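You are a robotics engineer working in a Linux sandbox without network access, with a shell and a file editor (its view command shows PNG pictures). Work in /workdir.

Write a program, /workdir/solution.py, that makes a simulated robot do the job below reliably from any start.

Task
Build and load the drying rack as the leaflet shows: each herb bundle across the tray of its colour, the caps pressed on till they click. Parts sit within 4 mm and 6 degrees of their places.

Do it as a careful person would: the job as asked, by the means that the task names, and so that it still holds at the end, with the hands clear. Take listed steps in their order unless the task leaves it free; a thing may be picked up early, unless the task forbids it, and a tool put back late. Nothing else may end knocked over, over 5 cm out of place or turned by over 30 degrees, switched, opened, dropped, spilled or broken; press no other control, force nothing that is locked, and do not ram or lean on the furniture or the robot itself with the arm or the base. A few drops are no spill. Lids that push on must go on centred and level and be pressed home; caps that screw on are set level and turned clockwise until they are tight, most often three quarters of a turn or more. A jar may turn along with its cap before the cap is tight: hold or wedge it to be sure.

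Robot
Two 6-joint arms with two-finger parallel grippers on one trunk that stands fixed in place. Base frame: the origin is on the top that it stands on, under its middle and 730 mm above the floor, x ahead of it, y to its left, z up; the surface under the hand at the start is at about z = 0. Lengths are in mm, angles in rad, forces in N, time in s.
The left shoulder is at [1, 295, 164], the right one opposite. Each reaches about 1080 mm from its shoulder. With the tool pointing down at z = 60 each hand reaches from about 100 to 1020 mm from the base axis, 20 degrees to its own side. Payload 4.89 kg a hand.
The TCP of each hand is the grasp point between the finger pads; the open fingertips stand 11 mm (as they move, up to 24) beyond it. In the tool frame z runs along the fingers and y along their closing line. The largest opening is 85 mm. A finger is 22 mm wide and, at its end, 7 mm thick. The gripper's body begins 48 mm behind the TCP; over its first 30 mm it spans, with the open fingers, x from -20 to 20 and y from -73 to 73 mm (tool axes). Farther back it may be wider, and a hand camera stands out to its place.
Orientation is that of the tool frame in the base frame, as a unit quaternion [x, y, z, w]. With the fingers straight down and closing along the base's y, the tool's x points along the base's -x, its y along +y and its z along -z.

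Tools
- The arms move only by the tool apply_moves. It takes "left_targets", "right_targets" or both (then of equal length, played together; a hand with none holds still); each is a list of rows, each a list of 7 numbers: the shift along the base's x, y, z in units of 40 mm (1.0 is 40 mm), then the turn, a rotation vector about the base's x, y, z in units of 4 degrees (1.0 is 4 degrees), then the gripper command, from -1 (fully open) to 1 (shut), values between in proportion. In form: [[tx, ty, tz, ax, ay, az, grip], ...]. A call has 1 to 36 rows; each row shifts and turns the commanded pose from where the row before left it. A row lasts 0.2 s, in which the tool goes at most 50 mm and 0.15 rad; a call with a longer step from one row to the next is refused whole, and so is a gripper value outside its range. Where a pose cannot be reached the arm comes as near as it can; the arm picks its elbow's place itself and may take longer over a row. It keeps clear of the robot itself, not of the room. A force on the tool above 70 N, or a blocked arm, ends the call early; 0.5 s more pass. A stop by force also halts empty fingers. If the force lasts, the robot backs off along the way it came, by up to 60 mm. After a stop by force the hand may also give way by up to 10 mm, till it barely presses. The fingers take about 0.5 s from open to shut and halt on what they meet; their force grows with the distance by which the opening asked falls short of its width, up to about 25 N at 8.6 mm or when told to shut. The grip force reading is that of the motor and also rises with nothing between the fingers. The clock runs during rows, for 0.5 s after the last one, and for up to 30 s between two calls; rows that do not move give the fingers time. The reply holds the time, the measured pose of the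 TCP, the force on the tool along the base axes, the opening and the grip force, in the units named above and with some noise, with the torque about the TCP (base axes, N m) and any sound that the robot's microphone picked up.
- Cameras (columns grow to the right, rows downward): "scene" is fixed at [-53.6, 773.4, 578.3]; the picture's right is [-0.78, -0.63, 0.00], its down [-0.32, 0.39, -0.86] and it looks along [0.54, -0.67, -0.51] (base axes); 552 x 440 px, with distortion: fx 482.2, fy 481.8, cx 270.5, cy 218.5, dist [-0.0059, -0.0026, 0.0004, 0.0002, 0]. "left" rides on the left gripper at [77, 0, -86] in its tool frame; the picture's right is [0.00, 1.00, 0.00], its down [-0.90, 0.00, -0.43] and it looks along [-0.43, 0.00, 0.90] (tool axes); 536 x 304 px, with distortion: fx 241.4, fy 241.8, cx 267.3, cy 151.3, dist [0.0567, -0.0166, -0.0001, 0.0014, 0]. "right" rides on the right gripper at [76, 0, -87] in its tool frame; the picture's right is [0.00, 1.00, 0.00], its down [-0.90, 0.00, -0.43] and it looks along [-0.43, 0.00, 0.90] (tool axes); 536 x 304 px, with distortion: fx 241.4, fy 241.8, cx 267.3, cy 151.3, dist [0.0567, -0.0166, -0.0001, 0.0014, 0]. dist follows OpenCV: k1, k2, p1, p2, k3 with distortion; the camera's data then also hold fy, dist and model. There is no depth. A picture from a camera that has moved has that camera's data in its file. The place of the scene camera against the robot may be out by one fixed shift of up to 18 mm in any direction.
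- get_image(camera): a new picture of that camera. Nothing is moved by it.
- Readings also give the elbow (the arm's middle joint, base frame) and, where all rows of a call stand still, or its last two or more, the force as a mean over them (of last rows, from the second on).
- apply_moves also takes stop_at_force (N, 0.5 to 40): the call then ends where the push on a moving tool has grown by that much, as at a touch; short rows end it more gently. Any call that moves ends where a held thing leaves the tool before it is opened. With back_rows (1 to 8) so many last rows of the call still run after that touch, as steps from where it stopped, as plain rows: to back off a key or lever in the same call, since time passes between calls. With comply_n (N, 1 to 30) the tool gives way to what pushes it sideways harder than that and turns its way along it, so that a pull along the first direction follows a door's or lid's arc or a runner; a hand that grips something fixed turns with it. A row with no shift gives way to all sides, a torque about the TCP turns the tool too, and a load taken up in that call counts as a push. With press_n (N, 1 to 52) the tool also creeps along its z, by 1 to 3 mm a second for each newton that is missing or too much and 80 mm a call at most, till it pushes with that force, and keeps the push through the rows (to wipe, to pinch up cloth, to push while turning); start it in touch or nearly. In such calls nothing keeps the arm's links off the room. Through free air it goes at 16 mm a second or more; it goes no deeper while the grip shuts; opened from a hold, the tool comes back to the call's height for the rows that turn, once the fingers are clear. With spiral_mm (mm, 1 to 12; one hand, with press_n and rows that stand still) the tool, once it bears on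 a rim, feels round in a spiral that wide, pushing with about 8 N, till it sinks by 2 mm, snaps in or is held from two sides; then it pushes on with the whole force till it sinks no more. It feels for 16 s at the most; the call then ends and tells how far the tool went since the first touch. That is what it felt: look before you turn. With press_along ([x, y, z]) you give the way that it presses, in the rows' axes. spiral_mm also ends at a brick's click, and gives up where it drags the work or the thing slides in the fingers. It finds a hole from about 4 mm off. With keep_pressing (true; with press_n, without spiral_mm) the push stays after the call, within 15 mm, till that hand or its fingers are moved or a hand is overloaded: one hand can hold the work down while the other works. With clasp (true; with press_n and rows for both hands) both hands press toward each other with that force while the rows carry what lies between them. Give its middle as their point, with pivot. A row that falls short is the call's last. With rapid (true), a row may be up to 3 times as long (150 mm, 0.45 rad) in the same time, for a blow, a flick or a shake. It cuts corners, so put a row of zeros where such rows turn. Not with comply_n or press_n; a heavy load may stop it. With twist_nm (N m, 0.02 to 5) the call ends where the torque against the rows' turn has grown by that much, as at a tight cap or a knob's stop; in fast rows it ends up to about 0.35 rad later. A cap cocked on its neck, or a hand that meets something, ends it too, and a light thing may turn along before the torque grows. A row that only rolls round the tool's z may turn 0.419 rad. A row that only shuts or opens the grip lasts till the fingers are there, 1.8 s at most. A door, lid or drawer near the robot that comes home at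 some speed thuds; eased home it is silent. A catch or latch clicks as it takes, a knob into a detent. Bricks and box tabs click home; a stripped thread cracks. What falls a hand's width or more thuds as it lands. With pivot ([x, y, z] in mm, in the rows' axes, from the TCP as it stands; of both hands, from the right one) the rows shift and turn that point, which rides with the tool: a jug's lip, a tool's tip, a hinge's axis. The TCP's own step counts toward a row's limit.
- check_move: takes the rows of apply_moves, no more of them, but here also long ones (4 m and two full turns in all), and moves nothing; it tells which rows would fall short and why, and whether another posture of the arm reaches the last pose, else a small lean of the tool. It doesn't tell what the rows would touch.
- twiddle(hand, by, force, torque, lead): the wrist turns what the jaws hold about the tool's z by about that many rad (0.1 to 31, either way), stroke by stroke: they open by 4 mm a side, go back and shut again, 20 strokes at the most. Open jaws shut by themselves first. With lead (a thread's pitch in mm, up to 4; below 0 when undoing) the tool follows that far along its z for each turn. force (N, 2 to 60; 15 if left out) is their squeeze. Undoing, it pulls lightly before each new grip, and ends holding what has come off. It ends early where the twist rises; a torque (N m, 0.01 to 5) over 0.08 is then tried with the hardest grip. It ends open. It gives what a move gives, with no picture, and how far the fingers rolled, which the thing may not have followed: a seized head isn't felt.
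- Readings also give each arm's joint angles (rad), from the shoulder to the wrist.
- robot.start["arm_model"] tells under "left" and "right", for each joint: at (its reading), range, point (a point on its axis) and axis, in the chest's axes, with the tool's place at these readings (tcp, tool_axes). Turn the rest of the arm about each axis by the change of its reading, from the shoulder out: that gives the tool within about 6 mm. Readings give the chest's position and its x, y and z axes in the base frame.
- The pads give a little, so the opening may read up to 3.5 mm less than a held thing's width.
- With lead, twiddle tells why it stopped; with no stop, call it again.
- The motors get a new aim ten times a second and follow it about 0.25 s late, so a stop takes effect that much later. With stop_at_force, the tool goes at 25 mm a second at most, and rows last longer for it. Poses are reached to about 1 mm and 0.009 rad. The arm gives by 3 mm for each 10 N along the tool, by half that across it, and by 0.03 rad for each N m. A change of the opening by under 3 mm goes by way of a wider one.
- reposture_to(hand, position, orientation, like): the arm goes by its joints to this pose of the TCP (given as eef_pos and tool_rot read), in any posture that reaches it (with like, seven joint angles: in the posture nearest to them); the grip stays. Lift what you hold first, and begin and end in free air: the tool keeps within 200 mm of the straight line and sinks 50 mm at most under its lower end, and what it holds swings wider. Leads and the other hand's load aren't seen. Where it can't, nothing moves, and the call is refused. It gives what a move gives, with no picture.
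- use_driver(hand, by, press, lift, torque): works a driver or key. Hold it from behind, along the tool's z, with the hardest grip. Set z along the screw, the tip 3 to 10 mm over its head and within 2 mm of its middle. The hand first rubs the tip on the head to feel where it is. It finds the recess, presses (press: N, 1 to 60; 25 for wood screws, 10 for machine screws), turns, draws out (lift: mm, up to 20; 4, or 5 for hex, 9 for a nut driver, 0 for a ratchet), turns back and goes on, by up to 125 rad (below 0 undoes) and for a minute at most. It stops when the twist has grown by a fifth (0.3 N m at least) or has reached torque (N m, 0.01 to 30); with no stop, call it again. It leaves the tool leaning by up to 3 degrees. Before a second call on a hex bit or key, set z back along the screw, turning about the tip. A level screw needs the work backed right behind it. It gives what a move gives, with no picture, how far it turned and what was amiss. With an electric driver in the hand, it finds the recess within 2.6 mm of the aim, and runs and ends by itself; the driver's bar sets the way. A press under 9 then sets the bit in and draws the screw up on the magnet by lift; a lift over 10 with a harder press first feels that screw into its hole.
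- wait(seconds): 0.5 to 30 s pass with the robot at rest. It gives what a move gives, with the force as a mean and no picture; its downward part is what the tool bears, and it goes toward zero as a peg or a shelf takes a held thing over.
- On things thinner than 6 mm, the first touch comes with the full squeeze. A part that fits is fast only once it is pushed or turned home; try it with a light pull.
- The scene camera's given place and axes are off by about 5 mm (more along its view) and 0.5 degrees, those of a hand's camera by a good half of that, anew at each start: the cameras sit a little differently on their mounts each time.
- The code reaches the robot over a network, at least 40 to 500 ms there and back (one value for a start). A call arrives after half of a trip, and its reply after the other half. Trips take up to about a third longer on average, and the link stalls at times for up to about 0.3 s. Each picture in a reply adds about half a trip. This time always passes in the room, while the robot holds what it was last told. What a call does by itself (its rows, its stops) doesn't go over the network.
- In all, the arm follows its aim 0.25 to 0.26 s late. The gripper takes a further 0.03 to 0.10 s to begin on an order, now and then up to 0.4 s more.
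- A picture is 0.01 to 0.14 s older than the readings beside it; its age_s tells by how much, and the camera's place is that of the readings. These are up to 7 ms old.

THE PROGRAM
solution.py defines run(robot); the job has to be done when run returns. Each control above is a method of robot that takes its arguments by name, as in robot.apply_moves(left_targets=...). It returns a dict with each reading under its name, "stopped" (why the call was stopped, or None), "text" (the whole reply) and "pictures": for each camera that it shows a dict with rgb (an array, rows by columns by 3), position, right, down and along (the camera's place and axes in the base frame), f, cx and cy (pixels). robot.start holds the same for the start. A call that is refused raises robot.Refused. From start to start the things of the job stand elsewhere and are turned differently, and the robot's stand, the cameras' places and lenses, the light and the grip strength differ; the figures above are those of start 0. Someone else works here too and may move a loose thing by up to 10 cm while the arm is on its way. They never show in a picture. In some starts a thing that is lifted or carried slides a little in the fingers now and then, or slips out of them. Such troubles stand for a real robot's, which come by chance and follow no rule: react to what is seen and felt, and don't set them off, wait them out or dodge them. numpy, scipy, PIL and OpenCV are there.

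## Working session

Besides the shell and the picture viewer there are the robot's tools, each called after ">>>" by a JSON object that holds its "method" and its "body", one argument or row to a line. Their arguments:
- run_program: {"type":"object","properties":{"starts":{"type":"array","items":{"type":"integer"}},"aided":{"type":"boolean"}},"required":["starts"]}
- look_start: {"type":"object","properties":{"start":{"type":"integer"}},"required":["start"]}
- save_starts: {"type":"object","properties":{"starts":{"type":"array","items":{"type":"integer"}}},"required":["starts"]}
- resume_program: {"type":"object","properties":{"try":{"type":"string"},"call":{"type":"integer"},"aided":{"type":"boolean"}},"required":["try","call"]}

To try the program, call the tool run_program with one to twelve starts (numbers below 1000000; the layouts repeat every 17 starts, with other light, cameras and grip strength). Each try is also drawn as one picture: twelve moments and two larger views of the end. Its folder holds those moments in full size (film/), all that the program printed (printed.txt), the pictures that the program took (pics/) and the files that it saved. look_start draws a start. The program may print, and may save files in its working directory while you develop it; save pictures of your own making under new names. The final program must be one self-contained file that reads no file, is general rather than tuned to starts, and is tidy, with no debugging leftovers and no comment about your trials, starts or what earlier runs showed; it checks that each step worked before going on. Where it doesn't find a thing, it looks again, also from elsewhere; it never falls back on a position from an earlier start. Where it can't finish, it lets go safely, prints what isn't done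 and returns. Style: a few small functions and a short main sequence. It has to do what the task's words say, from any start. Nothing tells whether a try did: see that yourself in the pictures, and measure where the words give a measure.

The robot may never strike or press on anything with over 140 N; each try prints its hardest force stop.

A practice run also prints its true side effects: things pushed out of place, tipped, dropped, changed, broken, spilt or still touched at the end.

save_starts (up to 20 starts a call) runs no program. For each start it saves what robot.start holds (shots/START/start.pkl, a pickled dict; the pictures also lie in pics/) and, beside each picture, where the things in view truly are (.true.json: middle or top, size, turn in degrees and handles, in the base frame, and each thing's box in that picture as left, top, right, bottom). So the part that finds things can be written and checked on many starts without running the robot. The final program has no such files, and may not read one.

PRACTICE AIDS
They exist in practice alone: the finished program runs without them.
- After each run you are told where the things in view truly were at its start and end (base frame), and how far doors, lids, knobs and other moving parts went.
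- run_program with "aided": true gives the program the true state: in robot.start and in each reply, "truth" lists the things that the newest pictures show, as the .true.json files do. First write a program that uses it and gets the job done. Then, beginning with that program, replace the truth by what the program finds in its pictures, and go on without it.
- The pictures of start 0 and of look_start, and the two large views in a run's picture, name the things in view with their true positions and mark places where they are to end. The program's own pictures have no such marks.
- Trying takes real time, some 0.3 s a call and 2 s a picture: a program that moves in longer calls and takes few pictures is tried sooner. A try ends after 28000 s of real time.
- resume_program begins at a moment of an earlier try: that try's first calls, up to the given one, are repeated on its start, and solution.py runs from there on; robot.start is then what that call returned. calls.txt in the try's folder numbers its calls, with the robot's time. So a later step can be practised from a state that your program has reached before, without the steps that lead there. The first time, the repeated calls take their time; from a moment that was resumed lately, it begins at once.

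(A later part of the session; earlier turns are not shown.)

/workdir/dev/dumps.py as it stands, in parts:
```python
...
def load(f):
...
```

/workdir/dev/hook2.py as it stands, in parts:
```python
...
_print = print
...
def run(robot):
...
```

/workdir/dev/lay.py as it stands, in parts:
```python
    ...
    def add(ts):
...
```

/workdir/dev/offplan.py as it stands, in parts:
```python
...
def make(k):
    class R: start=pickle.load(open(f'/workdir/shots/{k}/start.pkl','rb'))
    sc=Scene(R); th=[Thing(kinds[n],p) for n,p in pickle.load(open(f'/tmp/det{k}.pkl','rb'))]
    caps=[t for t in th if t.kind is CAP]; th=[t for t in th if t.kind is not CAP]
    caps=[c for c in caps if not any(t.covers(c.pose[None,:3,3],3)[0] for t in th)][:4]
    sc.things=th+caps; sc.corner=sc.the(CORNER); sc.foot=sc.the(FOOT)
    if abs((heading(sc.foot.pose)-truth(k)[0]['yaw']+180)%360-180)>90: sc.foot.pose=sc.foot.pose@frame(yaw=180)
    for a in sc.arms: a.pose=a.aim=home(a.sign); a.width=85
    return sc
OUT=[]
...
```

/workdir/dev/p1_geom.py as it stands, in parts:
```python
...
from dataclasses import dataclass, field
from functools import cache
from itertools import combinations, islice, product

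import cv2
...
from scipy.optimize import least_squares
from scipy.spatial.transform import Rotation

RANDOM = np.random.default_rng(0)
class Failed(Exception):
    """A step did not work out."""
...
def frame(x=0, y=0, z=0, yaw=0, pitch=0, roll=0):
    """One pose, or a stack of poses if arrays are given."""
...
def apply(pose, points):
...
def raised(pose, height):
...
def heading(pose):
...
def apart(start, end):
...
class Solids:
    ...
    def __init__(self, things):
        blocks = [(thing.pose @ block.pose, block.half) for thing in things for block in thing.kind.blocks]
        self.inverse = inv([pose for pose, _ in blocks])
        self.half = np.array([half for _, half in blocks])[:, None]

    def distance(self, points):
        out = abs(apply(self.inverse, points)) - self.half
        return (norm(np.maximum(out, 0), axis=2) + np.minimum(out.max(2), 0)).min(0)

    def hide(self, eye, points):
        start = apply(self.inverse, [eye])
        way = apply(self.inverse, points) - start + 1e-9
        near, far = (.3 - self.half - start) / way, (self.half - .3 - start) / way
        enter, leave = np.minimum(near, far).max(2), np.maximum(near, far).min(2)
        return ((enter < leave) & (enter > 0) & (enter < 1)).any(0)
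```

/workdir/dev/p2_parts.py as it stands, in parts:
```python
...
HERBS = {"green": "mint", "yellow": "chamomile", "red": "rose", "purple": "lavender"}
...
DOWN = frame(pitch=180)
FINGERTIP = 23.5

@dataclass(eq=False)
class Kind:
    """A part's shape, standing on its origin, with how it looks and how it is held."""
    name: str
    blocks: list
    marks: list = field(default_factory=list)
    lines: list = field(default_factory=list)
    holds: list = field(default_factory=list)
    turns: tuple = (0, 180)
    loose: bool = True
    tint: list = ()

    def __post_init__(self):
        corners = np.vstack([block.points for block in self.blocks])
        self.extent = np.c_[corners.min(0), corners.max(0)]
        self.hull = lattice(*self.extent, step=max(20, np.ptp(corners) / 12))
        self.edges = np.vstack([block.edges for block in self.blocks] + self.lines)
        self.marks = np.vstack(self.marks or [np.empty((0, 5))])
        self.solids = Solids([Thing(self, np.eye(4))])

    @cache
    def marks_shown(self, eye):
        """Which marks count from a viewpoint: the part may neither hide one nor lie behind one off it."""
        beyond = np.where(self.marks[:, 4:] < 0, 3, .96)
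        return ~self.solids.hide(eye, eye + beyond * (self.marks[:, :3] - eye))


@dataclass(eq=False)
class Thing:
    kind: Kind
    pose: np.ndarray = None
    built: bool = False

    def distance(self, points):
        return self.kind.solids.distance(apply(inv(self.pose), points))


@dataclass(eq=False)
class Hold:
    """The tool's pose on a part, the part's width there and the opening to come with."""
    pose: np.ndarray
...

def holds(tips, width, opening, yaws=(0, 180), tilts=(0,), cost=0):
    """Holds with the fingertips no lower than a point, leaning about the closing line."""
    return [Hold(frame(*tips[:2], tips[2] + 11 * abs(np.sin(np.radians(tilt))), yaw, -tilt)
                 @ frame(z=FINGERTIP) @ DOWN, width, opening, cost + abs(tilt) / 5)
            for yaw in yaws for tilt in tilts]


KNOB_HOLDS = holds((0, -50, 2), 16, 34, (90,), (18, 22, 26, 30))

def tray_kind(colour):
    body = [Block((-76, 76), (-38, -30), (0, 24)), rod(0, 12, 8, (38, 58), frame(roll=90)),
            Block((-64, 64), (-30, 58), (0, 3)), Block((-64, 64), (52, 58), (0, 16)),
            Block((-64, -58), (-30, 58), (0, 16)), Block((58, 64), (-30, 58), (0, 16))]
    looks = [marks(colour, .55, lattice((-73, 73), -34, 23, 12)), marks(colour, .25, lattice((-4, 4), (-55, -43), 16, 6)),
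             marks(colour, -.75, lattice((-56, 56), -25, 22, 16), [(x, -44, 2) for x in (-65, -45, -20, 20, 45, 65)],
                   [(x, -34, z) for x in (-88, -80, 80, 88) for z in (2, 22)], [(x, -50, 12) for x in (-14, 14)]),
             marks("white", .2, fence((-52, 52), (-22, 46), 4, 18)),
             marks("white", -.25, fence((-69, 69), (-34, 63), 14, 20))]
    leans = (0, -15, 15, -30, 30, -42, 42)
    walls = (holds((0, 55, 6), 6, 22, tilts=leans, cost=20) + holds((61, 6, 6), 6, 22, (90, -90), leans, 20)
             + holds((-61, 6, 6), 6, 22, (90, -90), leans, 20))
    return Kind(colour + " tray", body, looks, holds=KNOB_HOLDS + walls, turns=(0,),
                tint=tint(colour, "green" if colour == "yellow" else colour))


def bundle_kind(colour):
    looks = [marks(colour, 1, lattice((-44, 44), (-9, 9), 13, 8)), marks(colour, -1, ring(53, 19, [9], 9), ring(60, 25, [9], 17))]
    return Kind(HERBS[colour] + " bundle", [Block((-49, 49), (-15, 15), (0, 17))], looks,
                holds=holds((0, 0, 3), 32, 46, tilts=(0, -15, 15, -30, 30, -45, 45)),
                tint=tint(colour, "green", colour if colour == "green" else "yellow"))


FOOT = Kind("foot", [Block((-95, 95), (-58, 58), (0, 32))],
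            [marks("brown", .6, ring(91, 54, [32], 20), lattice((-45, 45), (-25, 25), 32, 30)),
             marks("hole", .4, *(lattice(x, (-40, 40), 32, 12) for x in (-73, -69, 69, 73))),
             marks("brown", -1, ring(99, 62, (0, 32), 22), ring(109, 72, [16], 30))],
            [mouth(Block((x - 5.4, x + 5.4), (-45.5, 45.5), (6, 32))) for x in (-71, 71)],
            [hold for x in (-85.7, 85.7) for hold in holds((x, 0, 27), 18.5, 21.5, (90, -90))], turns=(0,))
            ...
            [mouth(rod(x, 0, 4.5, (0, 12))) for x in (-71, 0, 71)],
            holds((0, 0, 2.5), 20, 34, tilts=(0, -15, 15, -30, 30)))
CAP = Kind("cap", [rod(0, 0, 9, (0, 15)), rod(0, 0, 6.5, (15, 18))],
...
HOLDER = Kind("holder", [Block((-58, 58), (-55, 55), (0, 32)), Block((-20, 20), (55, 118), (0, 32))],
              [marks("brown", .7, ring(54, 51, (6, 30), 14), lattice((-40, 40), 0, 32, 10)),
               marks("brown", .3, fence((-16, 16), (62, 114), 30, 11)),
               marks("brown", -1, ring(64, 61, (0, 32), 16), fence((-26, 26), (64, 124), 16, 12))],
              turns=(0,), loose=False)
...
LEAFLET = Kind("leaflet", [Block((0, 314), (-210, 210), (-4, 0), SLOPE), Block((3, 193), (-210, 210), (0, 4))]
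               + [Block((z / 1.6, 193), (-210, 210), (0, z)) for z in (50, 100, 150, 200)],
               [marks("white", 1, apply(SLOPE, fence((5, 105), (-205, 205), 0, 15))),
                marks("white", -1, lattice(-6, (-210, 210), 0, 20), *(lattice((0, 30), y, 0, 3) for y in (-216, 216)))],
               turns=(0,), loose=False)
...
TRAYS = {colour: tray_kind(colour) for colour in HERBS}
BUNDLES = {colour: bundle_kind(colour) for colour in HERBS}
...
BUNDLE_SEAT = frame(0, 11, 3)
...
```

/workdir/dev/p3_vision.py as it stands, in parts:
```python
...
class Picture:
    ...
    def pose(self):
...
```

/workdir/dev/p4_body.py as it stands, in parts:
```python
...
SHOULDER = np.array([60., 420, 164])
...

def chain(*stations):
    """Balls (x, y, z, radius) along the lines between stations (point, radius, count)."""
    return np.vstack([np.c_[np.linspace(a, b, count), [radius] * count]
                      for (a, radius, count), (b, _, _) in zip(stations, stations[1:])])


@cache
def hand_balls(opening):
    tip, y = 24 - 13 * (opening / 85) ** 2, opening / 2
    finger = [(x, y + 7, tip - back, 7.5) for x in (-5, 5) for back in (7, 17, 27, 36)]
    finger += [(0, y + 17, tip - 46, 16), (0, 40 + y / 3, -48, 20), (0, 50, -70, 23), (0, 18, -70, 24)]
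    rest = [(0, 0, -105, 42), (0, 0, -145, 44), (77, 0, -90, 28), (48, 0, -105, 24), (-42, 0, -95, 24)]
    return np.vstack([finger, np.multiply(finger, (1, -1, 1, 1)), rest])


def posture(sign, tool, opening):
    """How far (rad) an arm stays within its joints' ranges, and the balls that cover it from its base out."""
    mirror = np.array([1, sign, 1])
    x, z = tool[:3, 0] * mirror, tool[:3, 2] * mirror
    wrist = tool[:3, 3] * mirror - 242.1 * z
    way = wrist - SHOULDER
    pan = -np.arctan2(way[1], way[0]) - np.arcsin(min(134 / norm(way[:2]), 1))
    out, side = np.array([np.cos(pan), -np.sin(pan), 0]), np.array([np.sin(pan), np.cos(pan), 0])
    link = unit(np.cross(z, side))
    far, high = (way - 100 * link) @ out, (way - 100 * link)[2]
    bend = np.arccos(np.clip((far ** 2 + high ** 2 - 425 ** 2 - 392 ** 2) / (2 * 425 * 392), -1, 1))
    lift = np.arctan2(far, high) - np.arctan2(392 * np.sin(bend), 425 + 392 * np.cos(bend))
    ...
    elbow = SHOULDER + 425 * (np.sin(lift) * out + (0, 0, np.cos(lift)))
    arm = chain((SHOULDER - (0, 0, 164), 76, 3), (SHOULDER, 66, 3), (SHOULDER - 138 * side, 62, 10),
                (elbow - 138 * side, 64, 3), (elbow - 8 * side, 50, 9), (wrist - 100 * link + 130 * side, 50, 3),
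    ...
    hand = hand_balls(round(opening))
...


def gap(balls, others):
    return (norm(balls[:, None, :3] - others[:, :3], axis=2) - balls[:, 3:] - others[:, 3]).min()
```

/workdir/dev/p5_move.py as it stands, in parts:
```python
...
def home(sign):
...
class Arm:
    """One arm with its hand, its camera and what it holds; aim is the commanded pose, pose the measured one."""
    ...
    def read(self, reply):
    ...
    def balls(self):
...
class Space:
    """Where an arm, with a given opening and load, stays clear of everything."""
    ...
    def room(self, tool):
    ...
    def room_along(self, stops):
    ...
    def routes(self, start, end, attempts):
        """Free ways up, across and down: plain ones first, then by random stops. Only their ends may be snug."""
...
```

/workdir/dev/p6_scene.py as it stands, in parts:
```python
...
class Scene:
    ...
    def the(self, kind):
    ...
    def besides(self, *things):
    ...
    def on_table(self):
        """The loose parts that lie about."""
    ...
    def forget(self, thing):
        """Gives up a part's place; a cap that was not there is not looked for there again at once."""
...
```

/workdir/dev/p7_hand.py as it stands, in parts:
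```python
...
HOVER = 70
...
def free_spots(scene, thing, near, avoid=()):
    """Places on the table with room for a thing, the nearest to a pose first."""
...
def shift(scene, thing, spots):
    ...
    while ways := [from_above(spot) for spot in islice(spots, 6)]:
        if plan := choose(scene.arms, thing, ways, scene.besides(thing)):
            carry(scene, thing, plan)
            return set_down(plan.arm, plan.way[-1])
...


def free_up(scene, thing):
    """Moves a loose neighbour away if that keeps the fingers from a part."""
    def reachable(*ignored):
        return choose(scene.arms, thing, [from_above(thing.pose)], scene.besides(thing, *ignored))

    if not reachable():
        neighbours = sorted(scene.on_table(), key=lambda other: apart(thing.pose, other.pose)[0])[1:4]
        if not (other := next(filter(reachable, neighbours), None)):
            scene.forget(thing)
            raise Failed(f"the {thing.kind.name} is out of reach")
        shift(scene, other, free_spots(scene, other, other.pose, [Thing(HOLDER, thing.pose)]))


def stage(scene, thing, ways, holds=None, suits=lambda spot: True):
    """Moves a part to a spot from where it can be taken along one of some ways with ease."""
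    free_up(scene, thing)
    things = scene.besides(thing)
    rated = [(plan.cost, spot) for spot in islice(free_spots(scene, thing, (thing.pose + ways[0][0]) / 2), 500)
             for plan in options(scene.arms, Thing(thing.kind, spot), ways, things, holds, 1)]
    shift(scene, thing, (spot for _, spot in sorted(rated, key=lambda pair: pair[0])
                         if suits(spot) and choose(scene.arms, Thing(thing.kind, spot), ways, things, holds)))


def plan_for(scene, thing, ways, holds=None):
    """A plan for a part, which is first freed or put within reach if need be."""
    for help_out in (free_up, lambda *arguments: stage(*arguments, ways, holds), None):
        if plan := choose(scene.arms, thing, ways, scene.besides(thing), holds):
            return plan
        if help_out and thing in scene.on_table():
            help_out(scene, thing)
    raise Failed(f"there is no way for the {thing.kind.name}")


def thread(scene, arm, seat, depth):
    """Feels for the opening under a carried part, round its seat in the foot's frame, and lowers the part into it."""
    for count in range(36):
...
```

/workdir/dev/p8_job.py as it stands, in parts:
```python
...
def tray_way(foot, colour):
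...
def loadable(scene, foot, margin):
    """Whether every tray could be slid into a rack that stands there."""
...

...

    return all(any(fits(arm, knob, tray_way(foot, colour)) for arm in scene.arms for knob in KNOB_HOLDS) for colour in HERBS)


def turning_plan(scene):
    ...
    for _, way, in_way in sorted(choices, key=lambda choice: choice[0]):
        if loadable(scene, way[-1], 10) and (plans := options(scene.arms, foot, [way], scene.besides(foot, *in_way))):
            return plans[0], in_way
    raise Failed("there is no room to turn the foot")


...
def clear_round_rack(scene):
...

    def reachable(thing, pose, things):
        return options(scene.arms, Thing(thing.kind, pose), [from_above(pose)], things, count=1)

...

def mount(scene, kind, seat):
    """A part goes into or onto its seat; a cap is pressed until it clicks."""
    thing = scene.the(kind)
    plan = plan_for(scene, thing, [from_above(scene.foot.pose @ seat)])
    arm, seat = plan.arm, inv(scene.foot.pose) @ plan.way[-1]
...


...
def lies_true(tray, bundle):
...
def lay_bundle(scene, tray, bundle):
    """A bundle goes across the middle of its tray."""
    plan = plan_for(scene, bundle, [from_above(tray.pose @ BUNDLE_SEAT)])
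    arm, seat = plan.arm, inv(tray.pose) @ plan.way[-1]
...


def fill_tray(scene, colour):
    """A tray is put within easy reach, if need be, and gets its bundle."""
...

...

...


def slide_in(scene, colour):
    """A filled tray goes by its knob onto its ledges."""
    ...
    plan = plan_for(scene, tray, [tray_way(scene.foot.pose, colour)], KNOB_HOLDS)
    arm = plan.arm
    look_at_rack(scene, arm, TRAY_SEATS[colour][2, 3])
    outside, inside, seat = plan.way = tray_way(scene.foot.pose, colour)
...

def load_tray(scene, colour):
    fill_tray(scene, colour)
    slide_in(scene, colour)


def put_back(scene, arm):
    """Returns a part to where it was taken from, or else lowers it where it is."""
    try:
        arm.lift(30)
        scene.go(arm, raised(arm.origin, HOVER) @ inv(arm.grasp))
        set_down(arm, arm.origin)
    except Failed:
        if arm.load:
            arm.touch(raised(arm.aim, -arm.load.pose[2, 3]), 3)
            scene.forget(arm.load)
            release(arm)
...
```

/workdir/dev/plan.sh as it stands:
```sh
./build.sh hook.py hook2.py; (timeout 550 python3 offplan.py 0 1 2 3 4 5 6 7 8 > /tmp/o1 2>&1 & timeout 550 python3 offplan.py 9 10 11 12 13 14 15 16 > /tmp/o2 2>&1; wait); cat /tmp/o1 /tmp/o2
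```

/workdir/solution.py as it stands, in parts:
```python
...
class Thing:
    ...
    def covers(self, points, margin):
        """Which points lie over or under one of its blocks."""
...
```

```bash
cd /workdir/dev; python3 - <<'E'
s=open('offplan.py').read().split('OUT=[]')[0]
s=s.replace("    caps=[c for c in caps if not any(t.covers(c.pose[None,:3,3],3)[0] for t in th)][:4]\n","    caps=caps[:4]\n")
s+='''OUT=[]
def follow(self,poses,**o):
    self.pose=self.aim=poses[-1]; self.width=self.held_width if self.load else (WID[0] if self.opening==0 else self.opening); self.sounds=['snap']
    if self.load: self.load.pose=self.pose@self.grasp
    ROWS[0]+=len(poses)*.2+.7
    return {'stopped':None}
Arm.follow=follow; WID=[0]; ROWS=[0]
Scene.picture=lambda s,a:None; Scene.find=lambda s,t,p:True; Scene.measure_rack=lambda s,p:1; Scene.survey_again=lambda s:None
measure_load=lambda *a:1
_grasp=grasp
def grasp(sc,t,plan):
    WID[0]=plan.hold.width; OUT.append(t.kind.name[:3]+plan.arm.side[0].upper()+f'{plan.cost:.0f}'+('' if t.kind is not FOOT else f'{(plan.way[-1]-t.pose)[:2,3]}>{heading(plan.way[-1]):.0f}')); _grasp(sc,t,plan)
_shift=shift
def shift(*a): _shift(*a); OUT[-1]+='*'
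_travel=Scene.travel
def travel(s,arm,goal):
    t0=time.time(); r0=ROWS[0]; _travel(s,arm,goal)
    if ROWS[0]-r0>17 or time.time()-t0>4: OUT.append(f'(route {ROWS[0]-r0:.0f} {time.time()-t0:.0f}s)')
Scene.travel=travel
Scene.survey=lambda s:None
_S=Scene; _print=print
def print(*a): OUT.append('<'+' '.join(a)+'>')
for k in map(int,sys.argv[1:]):
    Scene=_S; sc=make(k%17); OUT.clear(); t0=time.time(); ROWS[0]=0; RANDOM=np.random.default_rng(k)
    if k>=17:
        for t in RANDOM.choice(sc.on_table(),3,False):
            sp=[p for p in islice(free_spots(sc,t,t.pose),60) if apart(p,t.pose)[0]<100]
            if sp: t.pose=sp[-1]
    class Rb:
        def check_move(s,**k): return {'text':''}
    sc.robot=Rb(); Scene=lambda r:sc
    try: run(None)
    except Exception:
        import traceback; OUT.append(traceback.format_exc()[-400:])
    _print(k,f'{time.time()-t0:.0f}s/{ROWS[0]:.0f}s',' '.join(OUT).replace('<The rack is built and loaded.>','OK'),flush=True)
'''
open('offplan.py','w').write(s)
E
bash plan.sh
```

```text
1448 ../solution.py
0 102s/729s capR20* fooR19[-28.  -1.]>-22 ladL18 ladL20 topL24 topL27 capR21 capR25 capR20 capR22 minR30 greR28 yelL46* chaR27* chaL29 yelL26* yelL28 redR43* rosR28 redR23 lavR30 purR24 sigL17 OK
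1 78s/658s ladL18 ladR19 topL23 topL25 capR23 capR21 capR21 capR34 greR45* minR31 greR27 yelR50* chaR32 yelR26 redR45* rosR31 redR21 purR39* lavR31 purR22 sigL19 OK
2 65s/723s ladL15 ladL16 topL21 topL20 capR25 capR28 capR25 capR23 greL42* minR23* minL29 greL26 yelL40* chaL39 yelL28 rosR42 redR32 purL39* lavR30 purL22 sigL17 OK
3 57s/682s ladL16 ladL17 topL20 topL22 capR23 capR22 capR20 capR24 greR42* minR32 greR23 yelL49* chaL44 yelL28 redR44* rosR38 redR21 purL51* lavR29 purR21 sigL13 OK
4 72s/669s ladL15 ladL17 topL24 topL20 capR25 capR25 capR26 capR23 greR44* minR31 greR27 yelL44* chaL41 yelL25 redR30* rosR28 redR24 purL40* lavR31 purL22 sigL17 OK
5 44s/651s ladL19 ladR20 topL25 topL26 capR23 capR22 capR25 capR27 greR43* minR30 greR24 chaR37 yelL31 redR43* rosR31 redR24 purR38* lavR30 purR22 sigL21 OK
6 96s/706s fooR18[-10.  -6.]>-13 ladR20 ladL22 topL24 topL27 capR22 capR23 capR20 capR26 minR35 greR27 chaR25* chaL42 yelR34 redR45* rosR39 redR21 purL26* lavR32 purR21 sigL18 OK
9 39s/649s ladL18 ladR20 topL25 topL23 capR30 capR41 capR21 capR20 greR32* minR31 greR28 chaR43 yelL32 redR41* rosR29 redR22 purR39* lavR31 purR22 sigL20 OK
10 138s/690s ladL15 ladL17 topL21 topL24 capR22 capR23 capR34 capL29 greR47* minR33 greR51* greR27 yelL48* chaL40 yelR59 redR43* rosR31 redR22 purR49* lavR29 purR22 sigL14 OK
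11 89s/701s ladL22 ladL18 topL28 topL22 capR24 capR26 capR23 capR28 greR44* minR32 greR28 yelL42* chaR28 yelR24 redR29* rosR33 redR22 lavR19* lavL32 purR33 sigL21 OK
12 129s/683s ladL15 ladL17 topL24 topL26 capR26 capR21 capR25 capR24 greL38* minR35 greL23 chaR23* chaL37 yelL31 redR41* rosR28 redR24 lavR21* lavL34 purL27 sigL17 OK
13 22s/293s ladL22 ladL19 topL26 topL22 capR29 capR22 capR23 capR23 greR41* <Trying again: the mint bundle is out of reach>  47, in <module>
    try: run(None)
         ~~~^^^^^^
  File "<string>", line 1337, in run
  File "<string>", line 1318, in persist
  File "<string>", line 1290, in load_tray
  File "<string>", line 1263, in fill_tray
  File "<string>", line 1234, in lies_true
ValueError: matmul: Input operand 1 does not have enough dimensions (has 0, gufunc core with signature (n?,k),(k,m?)->(n?,m?) requires 1)

14 24s/319s capR41* ladL22 ladL19 topL26 topL25 capR22 capR19 capR25 capL23 greR44* <Trying again: the mint bundle is out of reach>  47, in <module>
    try: run(None)
         ~~~^^^^^^
  File "<string>", line 1337, in run
  File "<string>", line 1318, in persist
  File "<string>", line 1290, in load_tray
  File "<string>", line 1263, in fill_tray
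  File "<string>", line 1234, in lies_true
ValueError: matmul: Input operand 1 does not have enough dimensions (has 0, gufunc core with signature (n?,k),(k,m?)->(n?,m?) requires 1)

15 86s/757s fooR18[-15.  -6.]>180 ladR22 ladL19 topL24 topL23 capR30 capR21 capR22 capR20 greR43* minR32 greR25 chaR24* chaL35 yelL33 redR43* rosR30 redR23 purR41* lavR29 purR21 sigL22 OK
```

```bash
cd /workdir/dev; (python3 -m cProfile -o /tmp/prof offplan.py 12 > /dev/null; python3 -c "
import pstats; pstats.Stats('/tmp/prof').sort_stats('cumtime').print_stats(28)" | tail -32 | cut -c1-130) & cat > /tmp/t1.py <<'E'
exec(open('/workdir/dev/offplan.py').read().split('OUT=[]')[0])
for k in (13,14):
    sc=make(k); b=sc.the(BUNDLES['green']); print(k,b.pose[:2,3],heading(b.pose),sc.corner.pose[:2,3],sc.the(LEAFLET).pose[:2,3])
    for arm in sc.arms[:1]:
        for op in (46,85): print([int(max(-99,Space(arm,op,sc.besides(b)).room(raised(b.pose@h.pose,70*(op==85))))) for h in b.kind.holds])
E
python3 /tmp/t1.py; wait
```

```text
13 [ 688. -442.] -71.60367918482284 [ 749. -696.] [535. -96.]
[-11, -32, -3, -51, -33, -67, -55, -11, -3, -32, -33, -51, -55, -67]
[-12, -32, -7, -51, -9, -67, -33, -12, -7, -32, -5, -51, -33, -67]
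14 [ 596. -360.] -7.916337427587081 [ 745. -696.] [536. -97.]
[-19, -16, -17, -55, -7, -99, -7, -99, -99, -99, -99, -99, -99, -99]
[-4, -14, -3, -55, -4, -99, -1, -99, -99, -99, -99, -99, -99, -99]

   ncalls  tottime  percall  cumtime  percall filename:lineno(function)
    515/1    0.028    0.000  161.050  161.050 {built-in method builtins.exec}
        1    0.000    0.000  161.050  161.050 offplan.py:1(<module>)
        1    0.000    0.000  160.454  160.454 <string>:1327(run)
       17    0.000    0.000  160.418    9.436 <string>:1315(persist)
        4    0.000    0.000  151.674   37.919 <string>:1289(load_tray)
        4    0.001    0.000  149.023   37.256 <string>:1251(fill_tray)
        4    0.068    0.017  143.922   35.981 <string>:1077(stage)
     1964    0.310    0.000  136.279    0.069 <string>:951(options)
868453/64831    0.422    0.000  132.138    0.002 {built-in method builtins.sorted}
     4210    0.180    0.000  129.441    0.031 <string>:967(rated)
   138477    1.561    0.000  129.120    0.001 <string>:720(room)
       17    0.000    0.000  122.426    7.202 <string>:1087(plan_for)
        4    0.000    0.000  117.446   29.362 <string>:1238(lay_bundle)
        2    0.000    0.000  113.560   56.780 <string>:1089(<lambda>)
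445637/175990    0.259    0.000   93.758    0.001 {built-in method builtins.min}
    24120    0.055    0.000   93.745    0.004 <string>:733(room_along)
   122711    0.210    0.000   93.616    0.001 <string>:734(<genexpr>)
    20899    0.175    0.000   73.967    0.004 <string>:955(room_to_take)
   144084    9.740    0.000   67.962    0.000 <string>:579(posture)
   121092    6.051    0.000   49.727    0.000 <string>:115(distance)
  2657408   45.288    0.000   45.288    0.000 {method 'reduce' of 'numpy.ufunc' objects}
   144084    2.218    0.000   38.030    0.000 <string>:564(chain)
       73    0.006    0.000   27.592    0.378 <string>:979(choose)
   121109    0.087    0.000   24.272    0.000 {method 'max' of 'numpy.ndarray' objects}
   226756    7.653    0.000   18.689    0.000 <string>:602(gap)
```

```bash
cd /workdir/dev; python3 - <<'E'
s=open('p1_geom.py').read()
s=s.replace('''        out = abs(apply(self.inverse, points)) - self.half
        return (norm(np.maximum(out, 0), axis=2) + np.minimum(out.max(2), 0)).min(0)
''','''        out = abs(self.local(points)) - self.half
        return (norm(np.maximum(out, 0), axis=1) + np.minimum(out.max(1), 0)).min(0)
''')
s=s.replace('''        self.inverse = inv([pose for pose, _ in blocks])
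        self.half = np.array([half for _, half in blocks])[:, None]
''','''        self.inverse = np.float32(inv([pose for pose, _ in blocks])[:, :3]).reshape(-1, 4)
        self.half = np.float32([half for _, half in blocks])[..., None]

    def local(self, points):
        """Points in the frame of each block: blocks by axes by points."""
        return (self.inverse[:, :3] @ np.float32(points).T + self.inverse[:, 3:]).reshape(len(self.half), 3, -1)
''')
s=s.replace('''        start = apply(self.inverse, [eye])
        way = apply(self.inverse, points) - start + 1e-9''','''        start = self.local([eye])
        way = self.local(points) - start + 1e-9''')
s=s.replace("np.minimum(near, far).max(2), np.maximum(near, far).min(2)","np.minimum(near, far).max(1), np.maximum(near, far).min(1)")
s=s.replace("from functools import cache\n","from functools import cache\nfrom heapq import heapify, heappop, heappush\n")
open('p1_geom.py','w').write(s)

s=open('p4_body.py').read()
a=s.index("def chain("); b=s.index("@cache\ndef hand_balls")
s=s[:a].rstrip('\n')+'''
# The arm is covered by so many balls of such a radius on each stretch between two of its stations.
BALL_COUNTS, BALL_RADII = (3, 3, 10, 3, 9, 3, 3, 3), (76, 66, 62, 64, 50, 50, 50, 48)
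BALL_PLACES = np.vstack([np.linspace(a, b, count) for a, b, count in zip(np.eye(9), np.eye(9)[1:], BALL_COUNTS)])


def cross(a, b):
    return np.array([a[1] * b[2] - a[2] * b[1], a[2] * b[0] - a[0] * b[2], a[0] * b[1] - a[1] * b[0]])


'''+s[b:]
a=s.index("    arm = chain("); b=s.index("def gap(")
s=s[:a]+'''    stations = [SHOULDER - (0, 0, 164), SHOULDER, SHOULDER - 138 * side, elbow - 138 * side, elbow - 8 * side,
                wrist - 100 * link + 130 * side, wrist - 110 * link, wrist + 12 * link, wrist + 70 * z]
    hand = hand_balls(round(opening))
    centres = np.vstack([BALL_PLACES @ stations * mirror, apply(tool, hand[:, :3])])
    return slack, np.column_stack([centres, np.hstack([np.repeat(BALL_RADII, BALL_COUNTS), hand[:, 3]])])


def gap(balls, others):
    return (cdist(balls[:, :3], others[:, :3]) - balls[:, 3:] - others[:, 3]).min()


'''
s=s.replace("np.cross(","cross(")
open('p4_body.py','w').write(s)
s=open('p1_geom.py').read()
s=s.replace("from scipy.spatial.transform","from scipy.spatial.distance import cdist\nfrom scipy.spatial.transform")
open('p1_geom.py','w').write(s)

s=open('p2_parts.py').read()
s=s.replace("    holds: list = field(default_factory=list)\n","    holds: list = field(default_factory=list)\n    rough_holds: list = field(default_factory=list)\n")
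a=s.index("def holds("); b=s.index("def tray_kind")
s=s[:a]+'''def holds(tips, width, opening, yaws=(0, 180), tilts=(0,), rolls=(0,)):
    """Holds with the fingertips no lower than a point, tilting about the closing line and rolling across it."""
    return [Hold(frame(*tips[:2], tips[2] + 11 * abs(np.sin(np.radians(tilt))) + abs(roll) * opening / 100, yaw, -tilt, roll)
                 @ frame(z=FINGERTIP) @ DOWN, width, opening, abs(tilt) / 5 + 2 * abs(roll))
            for yaw, tilt, roll in product(yaws, tilts, rolls)]


'''+s[b:]
s=s.replace("(0, 55, 6), 6, 22, tilts=leans, cost=20)","(0, 55, 6), 6, 22, tilts=leans)").replace("(90, -90), leans, 20)","(90, -90), leans)")
s=s.replace("holds=KNOB_HOLDS + walls, turns=(0,),\n                tint=","holds=holds((0, -50, 2), 16, 34, (90,), (18, 22, 26, 30)), rough_holds=walls,\n                turns=(0,), tint=")
s=s.replace("tilts=(0, -15, 15, -30, 30, -45, 45)),\n","tilts=(0, -15, 15, -30, 30, -45, 45)),\n                rough_holds=holds((0, 0, 1), 32, 44, tilts=(0, -15, 15, -30, 30), rolls=(-13, 13)),\n")
s=s.replace("holds((0, 0, 2.5), 20, 34, tilts=(0, -15, 15, -30, 30)))","holds((0, 0, 2.5), 20, 34, tilts=(0, -15, 15, -30, 30)),\n            [hold for x in (-40, 0, 40) for hold in holds((x, 0, 1.5), 20, 30, tilts=(0, -25, 25), rolls=(-10, 0, 10))])")
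open('p2_parts.py','w').write(s)

s=open('p7_hand.py').read()
a=s.index("@dataclass\nclass Plan"); b=s.index("def grasp(")
s=s[:a]+'''@dataclass
class Plan:
    """Which arm takes a part by which hold, from where, and the part's last poses on the way to its place."""
    arm: Arm
    hold: Hold
    start: np.ndarray
    way: np.ndarray


def from_above(pose):
    return np.array([raised(pose, HOVER), pose])


def options(arms, kind, starts, ways, things, rough=False):
    """Plans for bringing a part from one of some starts along one of some ways, the most comfortable first."""
    space = cache(lambda arm, opening: Space(arm, opening, things))
    ways = [way @ frame(yaw=turn) for way in ways for turn in kind.turns]

    @cache
    def tightness(arm, hold, index, taking):
        stops = (from_above(starts[index]) if taking else ways[index]) @ hold.pose
        if space(arm, hold.opening).room(stops[-1]) < 1 or space(arm, 85).room(stops[0]) < 1:
            return np.inf
        room = space(arm, hold.opening).room_along(stops)
        return 100 / (2 + min(room, 15)) - 100 / 17 if room >= 1 else np.inf

    def effort(arm, hold, start, way):
        base, ends = SHOULDER[:2] * (1, arm.sign), (starts[start], ways[way][-1])
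        return hold.cost + sum(abs(np.hypot(*end[:2, 3] - base) - 400) for end in ends) / 40 - ends[0][:3, 0] @ ends[1][:3, 0]

    choices = list(product(arms, kind.holds + kind.rough_holds * rough, range(len(starts)), range(len(ways))))
    queue = [(effort(*choice), index, 0) for index, choice in enumerate(choices)]
    heapify(queue)
    while queue and queue[0][0] < np.inf:
        cost, index, checked = heappop(queue)
        arm, hold, start, way = choices[index]
        if checked == 2:
            yield Plan(arm, hold, starts[start], ways[way])
        else:
            heappush(queue, (cost + tightness(arm, hold, (way, start)[checked], checked), index, checked + 1))


def passable(plan, kind, things):
    """Whether the arm has a way to a plan's start, across with the part, and back."""
    arm, tool = plan.arm, plan.hold.pose
    start, end = raised(plan.start @ tool, HOVER), plan.way[0] @ tool
    empty, loaded = Space(arm, 85, things), Space(arm, plan.hold.width, things, None, Thing(kind), inv(tool))
    legs = (loaded, start, end), (empty, home(arm.sign), start), (empty, end, home(arm.sign))
    return all(next(space.routes(a, b, 120), None) for space, a, b in legs)


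def choose(scene, thing, ways, rough=False, ignored=()):
    """The best plan for a part as it lies, or None."""
    things = scene.besides(thing, *ignored)
    plans = islice(options(scene.arms, thing.kind, [thing.pose], ways, things, rough), 6)
    return next((plan for plan in plans if passable(plan, thing.kind, things)), None)


def reachable(scene, kind, pose, things, rough=False):
    return any(options(scene.arms, kind, [pose], [from_above(pose)], things, rough))


'''+s[b:]
s=s.replace("choose(scene.arms, thing, ways, scene.besides(thing)):\n            carry","choose(scene, thing, ways, rough=True):\n            carry")
a=s.index("def free_up("); b=s.index("def thread(")
s=s[:a]+'''def free_up(scene, thing):
    """Moves a loose neighbour away if that keeps the fingers from a part."""
    neighbours = sorted(scene.on_table(), key=lambda other: apart(thing.pose, other.pose)[0])[:4]
    for other in neighbours:
        if choose(scene, thing, [from_above(thing.pose)], rough=True, ignored=[other]):
            if other is not thing:
                shift(scene, other, free_spots(scene, other, other.pose, [Thing(HOLDER, thing.pose)]))
            return
    scene.forget(thing)
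    raise Failed(f"the {thing.kind.name} is out of reach")


def plan_for(scene, thing, way, suits=lambda spot: True):
    """A plan for a part. If there is none as it lies, the part is first put on a suitable spot."""
    for _ in range(3):
        if suits(thing.pose) and (plan := choose(scene, thing, [way])):
            return plan
        if thing in scene.on_table():
            free_up(scene, thing)
            things, spots = scene.besides(thing), list(islice(free_spots(scene, thing, (thing.pose + way[0]) / 2), 500))
            plans = unique(options(scene.arms, thing.kind, spots, [way], things))
            shift(scene, thing, (plan.start for plan in plans if suits(plan.start) and passable(plan, thing.kind, things)))
    raise Failed(f"there is no way for the {thing.kind.name}")


def unique(plans):
    """The first plan for each start."""
    seen = set()
    for plan in plans:
        if id(plan.start) not in seen:
            seen.add(id(plan.start))
            yield plan


'''+s[b:]
open('p7_hand.py','w').write(s)

s=open('p8_job.py').read()
s=s.replace("for knob in KNOB_HOLDS) for colour in HERBS)","for knob in tray.kind.holds)\n               for colour in HERBS)")
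s=s.replace('''        if loadable(scene, way[-1], 10) and (plans := options(scene.arms, foot, [way], scene.besides(foot, *in_way))):
            return plans[0], in_way''','''        if loadable(scene, way[-1], 10) and (plan := choose(scene, foot, [way], ignored=in_way)):
            return plan, in_way''')
a=s.index("\n    def reachable(thing, pose"); b=s.index("def mount(")
s=s[:a]+'''    surroundings = [Thing(FOOT, scene.foot.pose @ frame(y=y)) for y in (-90, 70)]
    for thing in scene.on_table():
        kind = thing.kind
        if not reachable(scene, kind, thing.pose, rack, True) and reachable(scene, kind, thing.pose, scene.besides(thing), True):
            spots = free_spots(scene, thing, thing.pose, surroundings)
            shift(scene, thing, (spot for spot in spots if reachable(scene, kind, spot, rack)))


'''+s[b:]
s=s.replace("plan_for(scene, thing, [from_above(scene.foot.pose @ seat)])","plan_for(scene, thing, from_above(scene.foot.pose @ seat))")
s=s.replace("plan_for(scene, bundle, [from_above(tray.pose @ BUNDLE_SEAT)])","plan_for(scene, bundle, from_above(tray.pose @ BUNDLE_SEAT))")
a=s.index("def fill_tray("); b=s.index("    arm = plan.arm\n    look_at_rack")
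s=s[:a]+'''def slide_in(scene, colour, plan):
    """A filled tray goes by its knob onto its ledges."""
    tray, bundle = scene.the(TRAYS[colour]), scene.the(BUNDLES[colour])
'''+s[b:]
a=s.index("def load_tray("); b=s.index("def put_back(")
s=s[:a]+'''def load_tray(scene, colour):
    """A tray is put within easy reach if need be, gets its bundle and goes into the rack."""
    tray, bundle = scene.the(TRAYS[colour]), scene.the(BUNDLES[colour])

    def fillable(pose):
        return reachable(scene, bundle.kind, pose @ BUNDLE_SEAT, [*scene.besides(tray, bundle), Thing(tray.kind, pose)])

    plan = plan_for(scene, tray, tray_way(scene.foot.pose, colour), fillable)
    for _ in range(3):
        if not lies_true(tray, bundle):
            lay_bundle(scene, tray, bundle)
    slide_in(scene, colour, plan)


'''+s[b:]
open('p8_job.py','w').write(s)
s=open('offplan.py').read()
s=s.replace("f'{plan.cost:.0f}'","f'{min(Space(plan.arm,plan.hold.opening,sc.besides(t)).room_along(w@plan.hold.pose) for w in (from_above(t.pose),plan.way)):.0f}'")
open('offplan.py','w').write(s)
E
grep -n KNOB p*.py; bash plan.sh
```

```text
1456 ../solution.py
0 42s/675s capR9* fooR20[-28.  -1.]>-22 ladL21 ladL84 topL8 topL8 capR9 capR10 capR9 capR9 minR3 greR9 yelL10* chaR3 yelL9 redR11* rosR4 redR9 lavR4 purR9 sigL31 OK
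1 27s/675s ladL21 ladR84 topL8 topL8 capR9 capR9 capR9 capL10 greR10* minR4 greR9 yelR11* chaR4 yelR9 redR11* rosR4 redR9 purR10* lavR4 purR9 sigL31 OK
2 30s/738s ladL21 ladL75 topL8 topL8 capR9 capR10 capR9 capR9 greL10* minR8 (route 18 0s)* minL3 greL9 yelL11* chaL4 yelL9 rosR4 redR9 purL10* lavR4 purL9 sigL31 OK
3 31s/665s ladL20 ladL76 topL8 topL8 capR9 capR9 capR9 capR9 greR10* minR4 greR9 yelL12* chaR4 yelR9 redR11* rosR4 redR9 purL11* lavR4 purR9 sigL31 OK
4 26s/675s ladL20 ladL73 topL9 topL8 capR9 capR9 capR10 capR10 greR11* minR4 greR9 yelL9* chaL3 yelL9 redR12* rosR3 redR9 purL10* lavR3 purL9 sigL31 OK
5 20s/656s ladL21 ladR37 topL8 topL8 capR9 capR9 capR9 capR11 greR10* minR4 greR9 chaR4 yelL9 redR10* rosR4 redR9 purR10* lavR4 purR9 sigL31 OK
6 25s/700s fooR31[-10.  -6.]>-13 ladR21 ladL31 topL8 topL8 capR9 capR9 capR9 capR10 minR3 greR9 chaR10* chaL4 yelR9 redR11* rosR4 redR9 purL10* lavR4 purR9 sigL31 OK
7 31s/659s ladL20 ladL74 topL8 topL8 capR9 capR9 capL9 capR9 minR4 greR9 yelL10* chaL4 yelL9 redR11* rosR3 redR9 lavR10* lavL4 purL9 sigL31 OK
8 31s/728s ladL20 ladL84 topL8 topL8 capR9 capR9 capR9 capR9 greL10* minL4 greL9 yelL12* chaL4 yelL9 redR10* rosR4 redR9 purL10* lavR4 purL9 sigL31 OK
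9 34s/718s ladL21 ladR47 topL8 topL8 capR11 capR10 capR9 capR10 greR10* minR3 greL9 chaR10* chaL4 yelR9 redR10* rosR4 redR9 purR10* lavR4 purR9 sigL31 OK
10 32s/676s ladL21 ladL84 topL8 topL8 capR9 capR9 capR10 capL10 greR11* minR4 greR9 yelL11* chaR4 yelR9 redR10* rosR4 redR9 purR12* lavR4 purR9 sigL31 OK
11 22s/739s ladL21 ladL31 topL9 topL8 capR9 capR10 capR9 capR11 greR11* minR4 greR9 yelL10* chaR4 yelL9 redR11* rosR4 redR9 lavR10* lavL3 purR4 sigL31 OK
12 32s/680s ladL20 ladL81 topL8 topL8 capR10 capR9 capR9 capR10 greL10* minR4 greL9 chaR10* chaL3 yelL9 redR10* rosR4 redR9 lavR10* lavL4 purL9 sigL31 OK
13 26s/726s ladL21 ladL32 topL8 topL8 capR11 capR9 capR9 capR10 greR10* minR8* minR3 greR9 chaR10* chaL4 yelL3 redR9* rosR4 redR9 lavR4 purL9 sigL31 OK
14 43s/777s capR3* ladL21 ladL31 topL8 topL8 capR9 capR9 capR9 capL10 greR10* minR6* minR4 greR9 chaR7* chaL4 yelL9 rosR4 redR9 purR10* lavR4 purR9 sigL31 OK
15 28s/758s fooR26[-15.  -6.]>180 ladR21 ladL32 topL8 topL8 capR11 capR9 capR9 capR9 greR10* minR4 greR9 chaR10* chaL4 yelL9 redR10* rosR4 redR9 purR10* lavR4 purR9 sigL31 OK
16 27s/702s fooR28[-21.  -7.]>16 ladL21 ladL15 topL8 topL8 capR9 capR9 capR9 capR10 minR4 greR9 yelL10* chaR4 yelR9 redR12* rosR4 redR9 purR10* lavR3 purR9 sigL31 OK
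```

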